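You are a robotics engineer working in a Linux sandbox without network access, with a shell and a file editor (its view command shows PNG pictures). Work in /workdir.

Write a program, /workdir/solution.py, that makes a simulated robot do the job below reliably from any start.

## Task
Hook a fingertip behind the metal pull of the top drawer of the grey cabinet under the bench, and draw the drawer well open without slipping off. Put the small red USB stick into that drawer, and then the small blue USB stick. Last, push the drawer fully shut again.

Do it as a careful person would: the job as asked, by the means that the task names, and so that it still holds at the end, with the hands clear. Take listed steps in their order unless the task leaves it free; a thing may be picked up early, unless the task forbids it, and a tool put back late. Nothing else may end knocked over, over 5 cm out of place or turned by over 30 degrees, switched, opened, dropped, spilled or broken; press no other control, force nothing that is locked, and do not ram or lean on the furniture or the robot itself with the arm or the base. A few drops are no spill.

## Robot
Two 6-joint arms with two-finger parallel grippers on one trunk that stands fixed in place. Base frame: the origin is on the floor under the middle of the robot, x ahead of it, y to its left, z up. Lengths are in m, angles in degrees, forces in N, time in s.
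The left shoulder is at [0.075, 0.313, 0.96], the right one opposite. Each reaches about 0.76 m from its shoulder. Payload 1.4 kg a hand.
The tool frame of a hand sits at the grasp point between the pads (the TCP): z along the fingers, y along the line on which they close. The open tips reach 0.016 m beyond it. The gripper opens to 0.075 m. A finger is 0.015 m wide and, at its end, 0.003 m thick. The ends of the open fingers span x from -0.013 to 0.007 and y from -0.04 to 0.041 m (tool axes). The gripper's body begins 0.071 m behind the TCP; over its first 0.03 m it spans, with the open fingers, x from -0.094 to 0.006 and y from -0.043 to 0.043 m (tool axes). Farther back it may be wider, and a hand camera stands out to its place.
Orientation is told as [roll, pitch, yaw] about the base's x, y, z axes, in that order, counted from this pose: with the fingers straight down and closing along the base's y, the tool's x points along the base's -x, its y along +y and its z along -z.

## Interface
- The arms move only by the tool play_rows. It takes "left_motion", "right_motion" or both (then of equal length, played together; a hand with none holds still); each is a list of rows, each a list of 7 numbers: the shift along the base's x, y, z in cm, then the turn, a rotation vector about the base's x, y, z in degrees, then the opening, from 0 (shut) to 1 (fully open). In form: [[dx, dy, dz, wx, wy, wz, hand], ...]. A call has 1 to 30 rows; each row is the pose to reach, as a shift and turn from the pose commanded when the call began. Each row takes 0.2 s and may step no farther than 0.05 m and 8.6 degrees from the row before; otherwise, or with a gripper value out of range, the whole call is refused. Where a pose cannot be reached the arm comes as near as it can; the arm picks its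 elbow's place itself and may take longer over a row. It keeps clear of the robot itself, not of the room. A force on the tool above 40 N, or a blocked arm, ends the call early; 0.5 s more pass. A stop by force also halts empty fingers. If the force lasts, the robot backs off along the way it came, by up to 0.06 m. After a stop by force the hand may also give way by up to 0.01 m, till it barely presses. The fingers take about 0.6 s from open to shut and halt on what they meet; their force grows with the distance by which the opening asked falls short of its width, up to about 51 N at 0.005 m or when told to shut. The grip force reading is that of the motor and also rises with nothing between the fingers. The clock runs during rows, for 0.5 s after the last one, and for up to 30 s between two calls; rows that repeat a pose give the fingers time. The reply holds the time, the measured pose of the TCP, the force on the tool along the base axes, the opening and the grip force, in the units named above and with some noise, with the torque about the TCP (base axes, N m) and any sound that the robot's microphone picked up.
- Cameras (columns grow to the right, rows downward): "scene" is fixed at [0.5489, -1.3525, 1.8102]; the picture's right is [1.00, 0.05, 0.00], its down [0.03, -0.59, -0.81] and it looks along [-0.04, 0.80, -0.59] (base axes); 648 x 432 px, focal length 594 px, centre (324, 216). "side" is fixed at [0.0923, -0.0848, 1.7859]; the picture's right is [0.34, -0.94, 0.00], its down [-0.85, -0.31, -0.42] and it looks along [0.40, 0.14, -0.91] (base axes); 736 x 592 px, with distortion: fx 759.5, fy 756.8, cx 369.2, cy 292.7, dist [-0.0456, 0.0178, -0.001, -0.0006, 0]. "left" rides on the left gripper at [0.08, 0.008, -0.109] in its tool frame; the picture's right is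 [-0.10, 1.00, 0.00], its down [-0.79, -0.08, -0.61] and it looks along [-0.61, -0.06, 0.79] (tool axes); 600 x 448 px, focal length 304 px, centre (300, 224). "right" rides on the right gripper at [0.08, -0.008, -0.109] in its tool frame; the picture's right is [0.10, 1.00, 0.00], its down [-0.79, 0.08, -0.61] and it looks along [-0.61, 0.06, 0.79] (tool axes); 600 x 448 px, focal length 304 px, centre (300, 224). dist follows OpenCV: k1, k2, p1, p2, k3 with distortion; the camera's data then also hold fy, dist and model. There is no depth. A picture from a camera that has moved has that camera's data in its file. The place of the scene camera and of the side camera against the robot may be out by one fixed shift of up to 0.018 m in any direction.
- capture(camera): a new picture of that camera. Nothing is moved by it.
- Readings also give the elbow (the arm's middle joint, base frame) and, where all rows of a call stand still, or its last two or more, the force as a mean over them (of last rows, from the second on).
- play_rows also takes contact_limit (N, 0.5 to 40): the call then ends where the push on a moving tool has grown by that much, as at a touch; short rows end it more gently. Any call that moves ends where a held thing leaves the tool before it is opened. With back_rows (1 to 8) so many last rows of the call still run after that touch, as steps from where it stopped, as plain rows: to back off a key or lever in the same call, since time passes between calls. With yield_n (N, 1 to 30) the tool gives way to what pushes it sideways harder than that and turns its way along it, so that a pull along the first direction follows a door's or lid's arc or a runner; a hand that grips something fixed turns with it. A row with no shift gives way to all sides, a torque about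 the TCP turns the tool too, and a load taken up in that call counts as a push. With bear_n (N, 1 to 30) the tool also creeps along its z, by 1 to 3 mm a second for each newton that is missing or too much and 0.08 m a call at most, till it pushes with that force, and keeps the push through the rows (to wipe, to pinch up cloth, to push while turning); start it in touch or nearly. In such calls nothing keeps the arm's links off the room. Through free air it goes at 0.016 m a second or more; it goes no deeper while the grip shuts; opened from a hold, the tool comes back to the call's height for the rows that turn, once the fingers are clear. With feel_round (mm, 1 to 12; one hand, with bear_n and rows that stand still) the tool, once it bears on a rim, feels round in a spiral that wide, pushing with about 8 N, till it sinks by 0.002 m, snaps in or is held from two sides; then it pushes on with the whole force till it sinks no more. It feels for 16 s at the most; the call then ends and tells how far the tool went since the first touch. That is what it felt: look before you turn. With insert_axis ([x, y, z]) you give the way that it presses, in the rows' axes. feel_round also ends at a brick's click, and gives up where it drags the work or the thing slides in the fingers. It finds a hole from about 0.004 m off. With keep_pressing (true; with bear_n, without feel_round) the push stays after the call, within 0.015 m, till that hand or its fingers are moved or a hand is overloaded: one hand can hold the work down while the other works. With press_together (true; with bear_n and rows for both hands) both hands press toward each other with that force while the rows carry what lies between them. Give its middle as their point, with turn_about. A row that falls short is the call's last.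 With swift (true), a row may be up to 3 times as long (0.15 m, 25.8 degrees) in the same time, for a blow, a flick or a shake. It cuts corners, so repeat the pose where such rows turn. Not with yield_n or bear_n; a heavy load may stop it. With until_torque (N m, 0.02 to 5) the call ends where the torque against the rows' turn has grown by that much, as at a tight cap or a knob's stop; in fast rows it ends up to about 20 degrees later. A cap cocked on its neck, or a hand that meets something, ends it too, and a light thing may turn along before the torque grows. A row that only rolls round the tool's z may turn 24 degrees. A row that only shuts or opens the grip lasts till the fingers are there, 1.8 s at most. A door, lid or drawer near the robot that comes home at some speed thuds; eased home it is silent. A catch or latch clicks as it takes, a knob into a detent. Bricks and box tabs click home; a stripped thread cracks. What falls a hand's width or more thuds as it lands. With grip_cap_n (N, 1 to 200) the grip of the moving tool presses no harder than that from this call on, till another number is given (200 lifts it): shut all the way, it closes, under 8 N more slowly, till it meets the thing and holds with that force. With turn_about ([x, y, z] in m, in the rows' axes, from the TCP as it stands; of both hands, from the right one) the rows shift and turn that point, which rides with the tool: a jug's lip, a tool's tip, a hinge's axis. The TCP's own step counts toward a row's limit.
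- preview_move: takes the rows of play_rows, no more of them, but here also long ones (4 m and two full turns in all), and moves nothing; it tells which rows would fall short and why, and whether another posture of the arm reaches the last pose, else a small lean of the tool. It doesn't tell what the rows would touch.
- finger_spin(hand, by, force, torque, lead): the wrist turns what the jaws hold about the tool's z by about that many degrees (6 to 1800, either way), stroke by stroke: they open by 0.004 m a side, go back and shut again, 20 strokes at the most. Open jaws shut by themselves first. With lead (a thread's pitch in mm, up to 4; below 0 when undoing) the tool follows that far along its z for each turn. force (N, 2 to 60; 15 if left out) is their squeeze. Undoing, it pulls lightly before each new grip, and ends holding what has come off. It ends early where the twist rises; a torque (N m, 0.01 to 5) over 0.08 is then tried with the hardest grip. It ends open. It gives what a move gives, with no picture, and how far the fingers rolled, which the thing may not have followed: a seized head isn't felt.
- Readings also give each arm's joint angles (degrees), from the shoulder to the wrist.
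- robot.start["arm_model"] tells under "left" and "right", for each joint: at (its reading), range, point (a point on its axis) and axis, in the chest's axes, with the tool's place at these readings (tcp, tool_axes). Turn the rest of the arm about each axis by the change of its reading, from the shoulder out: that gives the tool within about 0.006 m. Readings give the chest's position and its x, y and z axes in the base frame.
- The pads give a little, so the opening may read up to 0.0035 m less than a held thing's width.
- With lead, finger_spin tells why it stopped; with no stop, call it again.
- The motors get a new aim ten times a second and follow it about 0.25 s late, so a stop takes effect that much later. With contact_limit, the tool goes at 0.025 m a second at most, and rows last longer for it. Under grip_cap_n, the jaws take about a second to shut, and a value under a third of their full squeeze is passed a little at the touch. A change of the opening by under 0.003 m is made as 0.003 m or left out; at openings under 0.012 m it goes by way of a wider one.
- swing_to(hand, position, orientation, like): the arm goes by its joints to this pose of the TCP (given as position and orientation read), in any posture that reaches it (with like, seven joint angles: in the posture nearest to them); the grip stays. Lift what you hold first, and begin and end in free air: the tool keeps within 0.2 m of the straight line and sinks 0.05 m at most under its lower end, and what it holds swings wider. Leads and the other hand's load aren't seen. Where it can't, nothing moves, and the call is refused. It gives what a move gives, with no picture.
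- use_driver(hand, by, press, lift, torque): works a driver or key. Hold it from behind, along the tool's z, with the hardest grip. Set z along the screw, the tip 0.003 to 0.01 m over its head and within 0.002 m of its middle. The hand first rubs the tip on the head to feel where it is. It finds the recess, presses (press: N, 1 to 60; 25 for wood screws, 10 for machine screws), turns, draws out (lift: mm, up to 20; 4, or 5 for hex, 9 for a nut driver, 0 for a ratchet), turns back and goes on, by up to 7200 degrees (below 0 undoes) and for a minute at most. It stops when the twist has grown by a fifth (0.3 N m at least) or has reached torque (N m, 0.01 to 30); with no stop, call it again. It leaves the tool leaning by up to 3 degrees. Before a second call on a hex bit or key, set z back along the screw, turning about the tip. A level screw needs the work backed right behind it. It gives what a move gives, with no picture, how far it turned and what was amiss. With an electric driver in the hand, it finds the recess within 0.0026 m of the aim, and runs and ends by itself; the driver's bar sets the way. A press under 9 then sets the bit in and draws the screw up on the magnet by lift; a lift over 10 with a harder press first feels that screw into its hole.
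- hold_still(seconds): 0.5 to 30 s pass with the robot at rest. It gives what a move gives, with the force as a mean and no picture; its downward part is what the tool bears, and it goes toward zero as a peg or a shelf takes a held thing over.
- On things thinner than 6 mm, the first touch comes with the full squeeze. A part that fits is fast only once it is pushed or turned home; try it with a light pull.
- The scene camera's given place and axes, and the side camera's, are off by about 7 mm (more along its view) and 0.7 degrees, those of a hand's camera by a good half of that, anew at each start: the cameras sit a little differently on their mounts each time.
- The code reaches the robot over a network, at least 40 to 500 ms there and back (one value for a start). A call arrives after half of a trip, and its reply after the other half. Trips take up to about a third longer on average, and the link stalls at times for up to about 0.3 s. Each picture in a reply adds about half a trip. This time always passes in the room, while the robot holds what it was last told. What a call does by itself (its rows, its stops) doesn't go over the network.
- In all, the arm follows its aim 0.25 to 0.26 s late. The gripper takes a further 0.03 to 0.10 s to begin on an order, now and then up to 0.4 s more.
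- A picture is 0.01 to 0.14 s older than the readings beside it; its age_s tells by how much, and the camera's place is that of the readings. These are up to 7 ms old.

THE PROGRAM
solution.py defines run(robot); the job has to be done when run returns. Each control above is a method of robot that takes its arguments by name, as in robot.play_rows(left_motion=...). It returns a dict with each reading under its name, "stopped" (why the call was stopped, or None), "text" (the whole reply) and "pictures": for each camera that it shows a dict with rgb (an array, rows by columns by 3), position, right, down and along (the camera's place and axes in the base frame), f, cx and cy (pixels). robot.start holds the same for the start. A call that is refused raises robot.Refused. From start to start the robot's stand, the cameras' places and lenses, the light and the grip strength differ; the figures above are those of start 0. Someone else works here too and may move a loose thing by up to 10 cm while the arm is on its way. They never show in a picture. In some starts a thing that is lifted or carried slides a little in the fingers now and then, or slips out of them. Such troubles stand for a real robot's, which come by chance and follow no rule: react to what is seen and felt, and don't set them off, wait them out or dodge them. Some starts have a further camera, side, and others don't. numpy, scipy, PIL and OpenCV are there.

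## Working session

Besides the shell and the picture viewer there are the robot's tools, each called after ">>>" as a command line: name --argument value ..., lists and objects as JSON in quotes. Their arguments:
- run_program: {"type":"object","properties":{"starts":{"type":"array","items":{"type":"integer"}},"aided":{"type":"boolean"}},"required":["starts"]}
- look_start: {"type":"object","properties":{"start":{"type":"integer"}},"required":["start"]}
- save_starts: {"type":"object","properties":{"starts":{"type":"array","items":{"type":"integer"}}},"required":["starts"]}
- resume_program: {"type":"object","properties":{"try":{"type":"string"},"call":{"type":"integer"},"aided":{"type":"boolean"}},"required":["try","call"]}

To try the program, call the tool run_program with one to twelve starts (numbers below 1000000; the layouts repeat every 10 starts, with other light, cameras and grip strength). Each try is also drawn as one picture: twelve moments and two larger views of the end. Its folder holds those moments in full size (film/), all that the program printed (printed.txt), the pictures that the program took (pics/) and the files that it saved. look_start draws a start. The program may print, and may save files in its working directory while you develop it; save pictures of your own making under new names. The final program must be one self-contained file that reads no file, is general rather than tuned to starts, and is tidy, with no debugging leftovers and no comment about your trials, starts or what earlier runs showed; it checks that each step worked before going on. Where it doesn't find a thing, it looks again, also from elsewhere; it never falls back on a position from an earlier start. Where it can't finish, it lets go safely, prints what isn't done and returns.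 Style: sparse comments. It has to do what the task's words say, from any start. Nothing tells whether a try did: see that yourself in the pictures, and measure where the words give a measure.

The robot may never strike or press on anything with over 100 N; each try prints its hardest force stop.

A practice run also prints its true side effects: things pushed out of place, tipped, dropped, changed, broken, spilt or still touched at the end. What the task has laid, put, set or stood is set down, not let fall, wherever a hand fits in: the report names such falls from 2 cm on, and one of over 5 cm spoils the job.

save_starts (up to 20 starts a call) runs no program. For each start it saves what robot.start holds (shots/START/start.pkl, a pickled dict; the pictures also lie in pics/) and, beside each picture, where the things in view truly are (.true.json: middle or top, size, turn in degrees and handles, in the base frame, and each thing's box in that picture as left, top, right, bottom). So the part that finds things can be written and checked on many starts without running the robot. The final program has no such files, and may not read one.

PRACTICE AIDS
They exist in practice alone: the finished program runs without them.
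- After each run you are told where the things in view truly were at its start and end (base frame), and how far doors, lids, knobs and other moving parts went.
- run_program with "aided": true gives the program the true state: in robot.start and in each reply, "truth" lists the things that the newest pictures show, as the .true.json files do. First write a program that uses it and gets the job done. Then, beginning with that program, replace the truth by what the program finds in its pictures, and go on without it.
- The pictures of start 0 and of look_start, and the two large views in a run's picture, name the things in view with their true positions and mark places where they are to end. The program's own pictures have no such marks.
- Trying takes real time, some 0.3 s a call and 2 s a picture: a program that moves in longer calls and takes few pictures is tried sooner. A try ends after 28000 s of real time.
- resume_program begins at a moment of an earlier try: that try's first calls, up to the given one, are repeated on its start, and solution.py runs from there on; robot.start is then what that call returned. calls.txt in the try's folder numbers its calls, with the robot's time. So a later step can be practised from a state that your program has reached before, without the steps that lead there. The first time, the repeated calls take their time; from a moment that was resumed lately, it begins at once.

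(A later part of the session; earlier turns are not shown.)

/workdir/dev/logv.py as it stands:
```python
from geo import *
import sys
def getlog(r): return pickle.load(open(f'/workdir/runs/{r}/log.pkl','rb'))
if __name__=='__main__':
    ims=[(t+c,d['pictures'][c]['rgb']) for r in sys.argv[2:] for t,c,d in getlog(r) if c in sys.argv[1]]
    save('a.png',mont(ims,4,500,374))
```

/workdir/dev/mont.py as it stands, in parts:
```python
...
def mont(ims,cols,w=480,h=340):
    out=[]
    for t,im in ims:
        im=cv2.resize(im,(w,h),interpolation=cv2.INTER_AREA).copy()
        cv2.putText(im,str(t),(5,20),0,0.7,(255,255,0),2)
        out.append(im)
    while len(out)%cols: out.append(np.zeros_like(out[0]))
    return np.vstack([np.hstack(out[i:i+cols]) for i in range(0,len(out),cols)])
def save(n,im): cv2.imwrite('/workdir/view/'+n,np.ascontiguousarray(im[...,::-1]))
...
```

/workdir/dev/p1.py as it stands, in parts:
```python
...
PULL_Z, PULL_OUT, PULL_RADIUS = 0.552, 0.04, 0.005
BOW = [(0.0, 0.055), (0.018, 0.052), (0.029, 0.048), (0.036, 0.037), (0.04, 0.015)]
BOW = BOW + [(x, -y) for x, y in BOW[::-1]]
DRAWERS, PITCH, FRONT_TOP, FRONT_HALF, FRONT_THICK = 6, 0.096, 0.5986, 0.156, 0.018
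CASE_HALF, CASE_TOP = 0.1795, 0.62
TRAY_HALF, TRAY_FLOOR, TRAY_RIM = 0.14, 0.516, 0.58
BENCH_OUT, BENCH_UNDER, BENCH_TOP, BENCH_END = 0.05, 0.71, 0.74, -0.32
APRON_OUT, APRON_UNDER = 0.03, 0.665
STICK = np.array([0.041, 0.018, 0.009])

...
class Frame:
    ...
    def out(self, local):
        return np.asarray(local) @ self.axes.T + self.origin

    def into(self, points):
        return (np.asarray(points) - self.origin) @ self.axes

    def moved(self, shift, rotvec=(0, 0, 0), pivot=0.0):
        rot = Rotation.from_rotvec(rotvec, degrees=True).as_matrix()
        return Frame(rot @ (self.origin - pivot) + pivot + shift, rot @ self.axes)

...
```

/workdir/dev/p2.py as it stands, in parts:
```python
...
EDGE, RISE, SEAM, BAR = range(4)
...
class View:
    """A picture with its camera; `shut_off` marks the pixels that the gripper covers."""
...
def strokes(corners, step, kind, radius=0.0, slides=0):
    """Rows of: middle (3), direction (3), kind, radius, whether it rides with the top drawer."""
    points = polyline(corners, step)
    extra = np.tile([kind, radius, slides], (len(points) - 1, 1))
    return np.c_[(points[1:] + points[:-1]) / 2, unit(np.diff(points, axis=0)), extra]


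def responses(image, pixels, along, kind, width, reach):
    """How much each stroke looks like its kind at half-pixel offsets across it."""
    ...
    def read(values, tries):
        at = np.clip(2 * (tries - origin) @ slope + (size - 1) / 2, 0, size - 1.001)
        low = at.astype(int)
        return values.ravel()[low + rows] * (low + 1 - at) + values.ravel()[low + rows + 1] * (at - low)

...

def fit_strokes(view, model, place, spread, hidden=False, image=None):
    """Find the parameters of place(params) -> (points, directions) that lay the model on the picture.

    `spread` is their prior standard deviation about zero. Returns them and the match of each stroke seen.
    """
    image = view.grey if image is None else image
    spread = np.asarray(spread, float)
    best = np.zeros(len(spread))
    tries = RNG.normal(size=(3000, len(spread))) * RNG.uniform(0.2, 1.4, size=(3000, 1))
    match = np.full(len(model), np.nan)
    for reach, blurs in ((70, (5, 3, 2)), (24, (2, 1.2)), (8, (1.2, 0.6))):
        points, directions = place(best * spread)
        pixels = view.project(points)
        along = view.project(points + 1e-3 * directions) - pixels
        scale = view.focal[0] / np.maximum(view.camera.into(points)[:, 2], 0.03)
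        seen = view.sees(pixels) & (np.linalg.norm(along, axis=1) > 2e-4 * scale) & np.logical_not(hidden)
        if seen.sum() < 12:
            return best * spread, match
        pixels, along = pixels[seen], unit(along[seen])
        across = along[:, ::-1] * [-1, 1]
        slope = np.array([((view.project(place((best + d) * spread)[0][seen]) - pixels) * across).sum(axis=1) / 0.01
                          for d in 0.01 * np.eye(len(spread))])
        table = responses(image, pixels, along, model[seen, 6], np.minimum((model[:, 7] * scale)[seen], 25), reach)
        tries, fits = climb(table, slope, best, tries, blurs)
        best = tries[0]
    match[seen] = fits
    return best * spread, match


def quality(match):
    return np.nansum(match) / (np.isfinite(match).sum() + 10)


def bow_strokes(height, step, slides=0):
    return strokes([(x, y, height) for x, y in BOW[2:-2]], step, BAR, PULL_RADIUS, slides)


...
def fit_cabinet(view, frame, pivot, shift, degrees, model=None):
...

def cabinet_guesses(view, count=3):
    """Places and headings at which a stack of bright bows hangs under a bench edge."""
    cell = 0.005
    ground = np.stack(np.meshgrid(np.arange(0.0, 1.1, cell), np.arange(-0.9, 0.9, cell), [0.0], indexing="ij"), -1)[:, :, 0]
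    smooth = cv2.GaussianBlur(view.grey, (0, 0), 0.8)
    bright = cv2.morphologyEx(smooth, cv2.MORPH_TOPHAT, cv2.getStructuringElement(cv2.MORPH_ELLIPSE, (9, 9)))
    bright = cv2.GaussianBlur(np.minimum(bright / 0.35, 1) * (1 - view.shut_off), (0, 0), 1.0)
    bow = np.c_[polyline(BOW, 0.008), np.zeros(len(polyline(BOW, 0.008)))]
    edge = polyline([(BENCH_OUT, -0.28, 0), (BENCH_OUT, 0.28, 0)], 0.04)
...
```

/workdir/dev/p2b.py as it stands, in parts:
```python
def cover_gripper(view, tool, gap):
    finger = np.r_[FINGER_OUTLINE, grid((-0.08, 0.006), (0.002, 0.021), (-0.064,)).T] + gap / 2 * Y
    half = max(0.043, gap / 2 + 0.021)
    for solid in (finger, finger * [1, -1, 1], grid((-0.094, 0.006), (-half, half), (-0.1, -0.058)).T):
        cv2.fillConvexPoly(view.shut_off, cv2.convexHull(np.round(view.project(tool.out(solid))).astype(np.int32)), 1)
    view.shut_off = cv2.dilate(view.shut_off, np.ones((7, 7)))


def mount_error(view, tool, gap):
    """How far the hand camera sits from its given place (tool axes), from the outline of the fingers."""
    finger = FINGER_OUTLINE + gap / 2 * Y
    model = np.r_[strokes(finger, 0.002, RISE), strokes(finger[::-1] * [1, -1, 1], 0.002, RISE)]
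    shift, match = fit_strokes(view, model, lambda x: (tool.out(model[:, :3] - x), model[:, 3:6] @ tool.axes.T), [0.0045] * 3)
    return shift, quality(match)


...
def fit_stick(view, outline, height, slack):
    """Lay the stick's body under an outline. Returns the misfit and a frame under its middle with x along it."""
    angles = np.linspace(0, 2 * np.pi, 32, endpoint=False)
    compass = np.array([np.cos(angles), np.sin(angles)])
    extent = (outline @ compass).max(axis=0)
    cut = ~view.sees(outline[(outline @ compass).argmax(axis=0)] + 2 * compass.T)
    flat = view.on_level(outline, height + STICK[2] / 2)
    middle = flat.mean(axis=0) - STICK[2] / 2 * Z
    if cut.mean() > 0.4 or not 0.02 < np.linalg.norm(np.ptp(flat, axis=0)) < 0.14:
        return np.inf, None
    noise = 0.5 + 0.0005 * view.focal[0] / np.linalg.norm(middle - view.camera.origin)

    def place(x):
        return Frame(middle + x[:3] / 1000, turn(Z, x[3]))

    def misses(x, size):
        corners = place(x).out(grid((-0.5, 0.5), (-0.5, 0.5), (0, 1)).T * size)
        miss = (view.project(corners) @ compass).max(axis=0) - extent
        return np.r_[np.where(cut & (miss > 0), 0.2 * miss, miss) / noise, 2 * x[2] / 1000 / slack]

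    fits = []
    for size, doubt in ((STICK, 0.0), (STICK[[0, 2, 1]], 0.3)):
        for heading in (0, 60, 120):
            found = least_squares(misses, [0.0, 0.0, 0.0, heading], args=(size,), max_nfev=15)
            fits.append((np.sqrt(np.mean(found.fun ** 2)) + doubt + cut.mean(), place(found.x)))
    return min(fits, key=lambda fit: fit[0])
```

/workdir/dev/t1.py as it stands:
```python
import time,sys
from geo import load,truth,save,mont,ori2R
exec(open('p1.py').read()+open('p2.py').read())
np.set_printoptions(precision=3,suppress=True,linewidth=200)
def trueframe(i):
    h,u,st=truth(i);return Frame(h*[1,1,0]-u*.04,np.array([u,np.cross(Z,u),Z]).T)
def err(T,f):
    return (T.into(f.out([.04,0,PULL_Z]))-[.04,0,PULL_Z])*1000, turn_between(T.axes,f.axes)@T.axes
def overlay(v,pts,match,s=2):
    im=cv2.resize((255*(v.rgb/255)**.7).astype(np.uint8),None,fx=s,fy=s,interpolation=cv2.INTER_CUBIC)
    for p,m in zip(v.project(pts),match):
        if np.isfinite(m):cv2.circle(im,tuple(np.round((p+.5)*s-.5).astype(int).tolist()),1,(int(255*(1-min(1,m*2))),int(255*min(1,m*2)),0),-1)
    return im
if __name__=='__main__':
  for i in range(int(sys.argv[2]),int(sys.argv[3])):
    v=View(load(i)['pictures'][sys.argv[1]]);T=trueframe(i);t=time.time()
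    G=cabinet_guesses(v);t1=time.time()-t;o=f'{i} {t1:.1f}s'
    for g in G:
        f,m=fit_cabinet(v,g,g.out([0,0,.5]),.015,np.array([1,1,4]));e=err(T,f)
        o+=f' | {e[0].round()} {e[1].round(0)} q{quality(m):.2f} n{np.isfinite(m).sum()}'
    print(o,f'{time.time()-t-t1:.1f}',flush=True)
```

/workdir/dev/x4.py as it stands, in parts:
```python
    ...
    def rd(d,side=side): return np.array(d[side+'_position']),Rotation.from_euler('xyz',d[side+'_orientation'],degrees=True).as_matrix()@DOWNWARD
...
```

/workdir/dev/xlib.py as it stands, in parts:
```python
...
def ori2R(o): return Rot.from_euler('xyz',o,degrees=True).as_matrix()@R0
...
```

View /workdir/view/a.png

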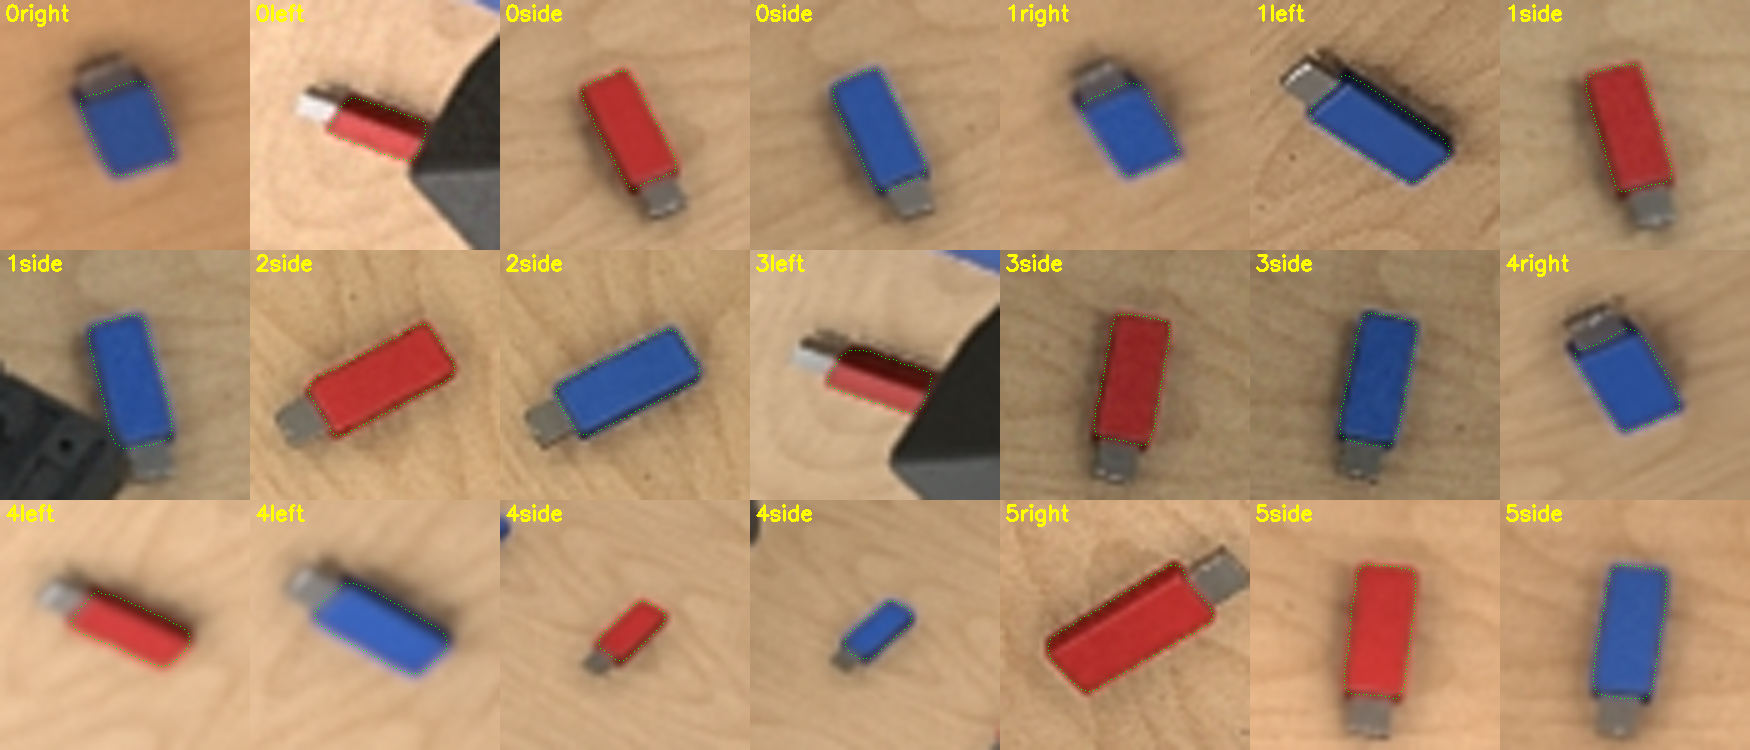

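```bash
cd /workdir/dev && df -h /workdir | tail -1 && python - <<'EOF'
s=open('p2b.py').read()
s=s.replace("extent = (outline @ compass).max(axis=0)\n","extent = (outline @ compass).max(axis=0) + 0.9\n").replace("(-0.5, 0.5), (0, 1)).T * size","(-0.5, 0.5), (0.25, 1)).T * size").replace("2 * x[2] / 1000 / slack","4 * x[2] / 1000 / slack")
open('p2b.py','w').write(s)
s=open('p1.py').read()
s=s.replace("[0.041, 0.018, 0.009]","[0.04, 0.0175, 0.009]")
open('p1.py','w').write(s)
EOF
python t7.py 0 60 2>&1 | tail -30 | cut -c1-200
cat > t9.py <<'EOF'
from t1 import *
from logv import getlog
exec(open('p2b.py').read())
def drawer_strokes():
    top = FRONT_TOP - 0.001
    parts = [bow_strokes(PULL_Z, 0.004), strokes([(-FRONT_THICK, -FRONT_HALF, top), (-FRONT_THICK, FRONT_HALF, top)], 0.008, RISE),
             strokes([(-FRONT_THICK, -FRONT_HALF, top), (0, -FRONT_HALF, top), (0, FRONT_HALF, top), (-FRONT_THICK, FRONT_HALF, top)], 0.006, EDGE)]
    for side in (-1, 1):
        parts.append(strokes([(-0.03, side * 0.144, TRAY_RIM), (-0.22, side * 0.144, TRAY_RIM)][::side], 0.01, RISE))
    return np.concatenate(parts)
M=drawer_strokes();ims=[]
for r,i in[('003_start7',7),('003_start0',0)]:
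    T=trueframe(i)
    for t,c,d in [x for x in getlog(r) if x[1]=='left'][-2:]:
        op=[x for x in d['truth'] if 'drawer' in x['name']][0]['now'];rd=d['read'];p=d['pictures'][c]
        tool=Frame(rd[c+'_position'],ori2R(rd[c+'_orientation']));sh,q=mount_error(View(p),tool,.075);v=View(p,tool.axes@sh);cover_gripper(v,tool,.075);o=f'{r} {t} {(sh*1e3).round(1)}'
        for g in(0,.04,-.06,-.12,-.2):
            D=T.moved(T.axes[:,0]*op);f,m=fit_cabinet(v,D.moved(T.axes[:,0]*g),tool.origin,.012,3,M);e=err(D,f);o+=f' | {e[0].round()} {e[1].round()} q{quality(m):.2f}'
            if g==0:ims.append((t,overlay(v,f.out(M[:,:3]),m)))
        print(o)
save('a.png',mont(ims,2,900,672))
EOF
python t9.py
```

```text
/dev/vda        252G  2.2G   80G   3% /
scenered 60 [[0.5, 0.6, 0.8], [15.8, 33.4, 55.5], [0.7, 2.2, 5.8]]
sceneblue 59 [[0.4, 0.5, 0.8], [14.4, 37.2, 58.3], [1.4, 3.0, 6.8]]
rightblue 35 [[0.8, 1.5, 1.9], [25.6, 41.6, 45.6], [1.3, 3.4, 6.0]]
leftred 34 [[0.7, 1.9, 2.8], [21.5, 45.0, 59.0], [2.0, 33.4, 76.2]]
sidered 60 [[0.4, 0.5, 0.6], [9.3, 18.1, 23.8], [0.6, 1.4, 2.5]]
sideblue 60 [[0.4, 0.5, 0.6], [9.6, 18.5, 24.1], [0.8, 1.6, 3.5]]
leftblue 32 [[0.4, 1.0, 1.8], [17.6, 32.7, 52.8], [1.5, 3.6, 31.2]]
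rightred 12 [[0.4, 0.7, 1.9], [10.9, 21.2, 22.5], [1.6, 2.6, 2.7]]
['47sceneblue']
(4, 'side', 'blue', np.float64(2.34), [-0.34, 0.43, 0.73])
(8, 'right', 'blue', np.float64(2.57), [-0.38, 0.44, 0.71])
(8, 'right', 'blue', np.float64(2.6), [-0.37, 0.41, 0.72])
(13, 'side', 'blue', np.float64(2.73), [-0.35, 0.43, 0.73])
(28, 'side', 'blue', np.float64(2.46), [-0.35, 0.44, 0.73])
(43, 'side', 'blue', np.float64(2.39), [-0.35, 0.45, 0.74])
[0.351 0.352 0.353 0.358 0.369 0.38  0.389 0.397 0.399 0.425]
003_start7 0_0.2_0.2 [ 3.4 -3.8 -3.5] | [0. 0. 0.] [0. 0. 0.] q0.00 | [40.  0.  0.] [0. 0. 0.] q0.00 | [-60.  -0.   0.] [0. 0. 0.] q0.00 | [-119.   -7.   -2.] [-1. -0.  2.] q0.14 | [-229.   19.   25.] [5. 4. 4.] q0.23
003_start7 0_0.25_0.3 [ 3.9 -4.1 -4. ] | [0. 0. 0.] [0. 0. 0.] q0.00 | [40.  0.  0.] [0. 0. 0.] q0.00 | [-41.   4.   2.] [ 1. -2. -2.] q0.22 | [-114.  -24.   -8.] [-3. -1.  1.] q0.11 | [-223.  -19.    7.] [-0.  3.  3.] q0.18
003_start0 0_0.2_0.2 [ 5.4  0.6 -5.4] | [0. 0. 0.] [0. 0. 0.] q0.00 | [40.  0.  0.] [0. 0. 0.] q0.00 | [-60.  -0.   0.] [0. 0. 0.] q0.00 | [-111.  -26.  -12.] [-3. -2.  2.] q0.21 | [-220.    6.   20.] [2. 3. 1.] q0.23
003_start0 0_0.25_0.3 [ 5.2  0.7 -5.8] | [0. 0. 0.] [0. 0. 0.] q0.00 | [40.  0.  0.] [0. 0. 0.] q0.00 | [-31.  -3.  -2.] [-0. -3. -2.] q0.23 | [-195.   -2.   39.] [2. 9. 3.] q0.24 | [-209.    5.   14.] [ 1.  2. -0.] q0.23
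```

View /workdir/view/a.png

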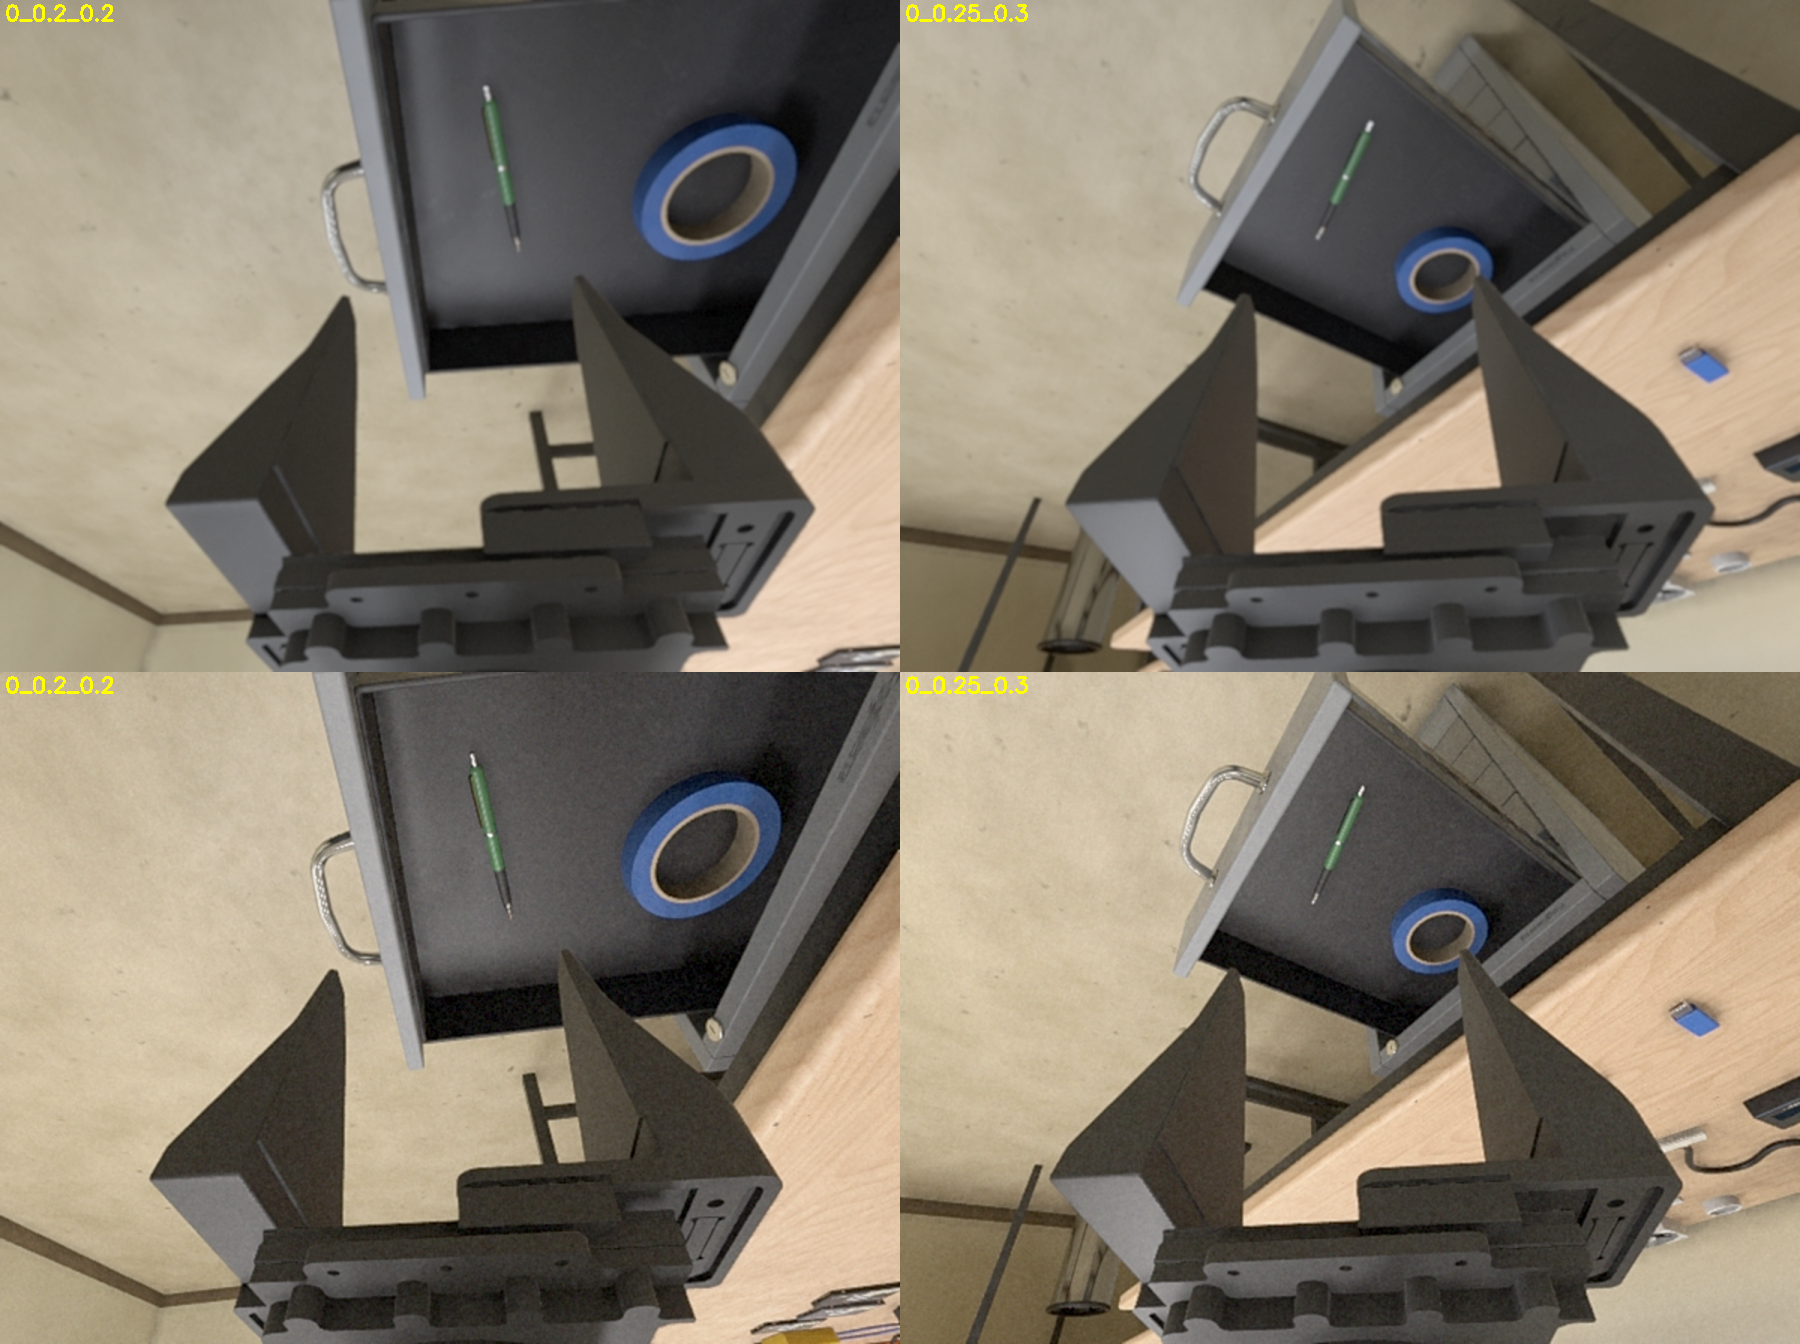

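```bash
cd /workdir/dev && python - <<'EOF'
s=open('p2.py').read()
a=s.index("def bow_strokes");b=s.index("def cabinet_guesses")
s=s[:a]+'''def evidence(match):
    return np.nansum(match - 0.2)


def cabinet_strokes(drawn):
    def ring(y, z, radius, step, slides):
        angles = np.linspace(0, 2 * np.pi, 13)
        return strokes(np.c_[0 * angles, y + radius * np.cos(angles), z + radius * np.sin(angles)], step, EDGE, 0, slides)

    parts = [strokes([(0, -CASE_HALF, CASE_TOP), (0, CASE_HALF, CASE_TOP)], 0.02, EDGE),
             strokes([(BENCH_OUT, -0.3, BENCH_UNDER), (BENCH_OUT, 0.4, BENCH_UNDER)], 0.025, EDGE)]
    for k in range(DRAWERS):
        top, pull, step = FRONT_TOP - k * PITCH, PULL_Z - k * PITCH, 0.008 + 0.004 * k
        parts.append(strokes([(x, y, pull) for x, y in BOW[2:-2]], step / 2, BAR, PULL_RADIUS, k == 0))
        parts.append(strokes([(0, -FRONT_HALF, top), (0, FRONT_HALF, top)], step, EDGE if drawn and k == 0 else SEAM, 0.001))
        for side in (-1, 1):
            parts.append(strokes([(0, side * FRONT_HALF, top), (0, side * FRONT_HALF, top - PITCH)], step, SEAM, 0.0007))
            parts.append(strokes([(0, side * CASE_HALF, top), (0, side * CASE_HALF, top - PITCH)], step, EDGE))
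            if k < 2:
                parts.append(ring(side * BOW[0][1], pull, 0.0095, step / 2, k == 0))
    if drawn:
        front = np.array([(-FRONT_THICK, -FRONT_HALF, FRONT_TOP), (0, -FRONT_HALF, FRONT_TOP),
                          (0, FRONT_HALF, FRONT_TOP), (-FRONT_THICK, FRONT_HALF, FRONT_TOP)])
        rim = np.array([(-0.03, TRAY_HALF + 0.003, TRAY_RIM), (-0.3, TRAY_HALF + 0.003, TRAY_RIM)])
        parts += [strokes(front, 0.005, EDGE, 0, 1), strokes(front[[0, 3]], 0.005, RISE, 0, 1),
                  strokes(rim, 0.008, RISE, 0, 1), strokes(rim[::-1] * [1, -1, 1], 0.008, RISE, 0, 1)]
    return np.concatenate(parts)


def hidden_by(boxes, eye, points):
    hidden = np.zeros(len(points), bool)
    for box in boxes:
        share = (np.array(box) + [0.003, -0.003] - eye[:, None]) / (points - eye + 1e-9)[..., None]
        hidden |= np.maximum(share.min(axis=2).max(axis=1), 0) < np.minimum(share.max(axis=2).min(axis=1), 1)
    return hidden


def fit_cabinet(view, frame, opening, pivot, shift, degrees, slide=1e-4):
    """Refine the cabinet's frame and the drawer's opening within the given doubts."""
    model = cabinet_strokes(opening > 0.025)

    def place(x):
        moved = frame.moved(x[:3], x[3:6], pivot)
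        return moved.out(model[:, :3] + (opening + x[6]) * model[:, 8:] * X), model[:, 3:6] @ moved.axes.T

    tray = ((-0.1, opening), (-TRAY_HALF, TRAY_HALF), (FRONT_TOP - PITCH, TRAY_RIM))
    hidden = hidden_by(FURNITURE + [tray], frame.into(view.camera.origin), frame.into(place(np.zeros(7))[0]))
    x, match = fit_strokes(view, model, place, np.r_[shift * np.ones(3), degrees * np.ones(3), slide], hidden)
    return frame.moved(x[:3], x[3:6], pivot), opening + x[6], match


'''+s[b:]
s=s.replace("def fit_strokes(view, model, place, spread, hidden=False, image=None)","def fit_strokes(view, model, place, spread, hidden=False)").replace("    image = view.grey if image is None else image\n","").replace("responses(image, pixels, along, model","responses(view.grey, pixels, along, model")
open('p2.py','w').write(s)
s=open('p1.py').read()
s=s.replace("APRON_OUT, APRON_UNDER = 0.03, 0.665\n","""FURNITURE = [((-0.7, BENCH_OUT), (BENCH_END, 1.5), (BENCH_UNDER, BENCH_TOP)),
             ((-0.7, 0.03), (-0.3, 1.5), (0.665, BENCH_UNDER)),
             ((-0.01, 0.03), (-0.29, -0.25), (0, BENCH_UNDER)),
             ((-0.5, 0), (-CASE_HALF, CASE_HALF), (0, CASE_TOP))]
""")
open('p1.py','w').write(s)
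EOF
cat > t9.py <<'EOF'
from t1 import *
from logv import getlog
exec(open('p2b.py').read())
M=cabinet_strokes(True);ims=[]
for r,i in[('003_start7',7),('003_start0',0)]:
    T=trueframe(i)
    for t,c,d in [x for x in getlog(r) if x[1]=='left'][-2:]:
        op=[x for x in d['truth'] if 'drawer' in x['name']][0]['now'];rd=d['read'];p=d['pictures'][c]
        tool=Frame(rd[c+'_position'],ori2R(rd[c+'_orientation']));sh,q=mount_error(View(p),tool,.075);v=View(p,tool.axes@sh);cover_gripper(v,tool,.075);o=f'{r} {op}'
        for g in(0,.04,-.06,-.15,-op):
            f,s,m=fit_cabinet(v,T,op+g,tool.origin,.01,2.5,.02);e=err(T,f);o+=f' | {e[0].round()} {e[1].round()} {s:.3f} q{quality(m):.2f} {evidence(m):.0f}'
            if g==0:ims.append((t,overlay(v,f.out(M[:,:3]+s*M[:,8:]*X),m)))
        print(o)
save('a.png',mont(ims,2,800,600))
EOF
python t9.py
```

```text
003_start7 0.2866 | [ 6. 21. -7.] [ 3. -0. -2.] 0.295 q0.44 63 | [  3.  25. -10.] [ 3. -1. -2.] 0.299 q0.44 66 | [ 9. 18. -3.] [ 2. -0. -2.] 0.274 q0.43 65 | [ 5. 21. -8.] [ 2. -0. -2.] 0.097 q0.26 17 | [-19. -10.  18.] [-0.  4.  1.] 0.003 q0.13 -21
003_start7 0.2866 | [11. 21. -7.] [ 2. -1. -2.] 0.292 q0.40 86 | [-3. 10.  5.] [ 2. -1. -1.] 0.310 q0.35 64 | [22. 10.  5.] [ 2. -0. -2.] 0.284 q0.34 61 | [11. 23. -7.] [ 2. -1. -2.] 0.056 q0.28 38 | [-26. -28.   5.] [-1.  3.  2.] 0.011 q0.15 -17
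003_start0 0.2797 | [ 11.  16. -17.] [ 2. -3. -1.] 0.291 q0.43 67 | [ 10.  16. -18.] [ 2. -3. -1.] 0.292 q0.44 68 | [17. 10. -9.] [ 1. -2. -1.] 0.266 q0.44 68 | [-15.  -4.   1.] [-0.  3.  1.] 0.101 q0.25 14 | [-10.  15.  12.] [ 1.  0. -0.] 0.001 q0.18 -5
003_start0 0.2797 | [ 22.  14. -18.] [ 1. -4. -0.] 0.288 q0.41 91 | [-8. -3. -1.] [ 1. -3. -0.] 0.320 q0.37 74 | [ 53.   8. -11.] [ 1. -5. -0.] 0.242 q0.36 67 | [ 20.  13. -19.] [ 1. -3. -1.] 0.054 q0.30 50 | [-19.  -4.   2.] [3. 4. 1.] 0.014 q0.19 -1
```

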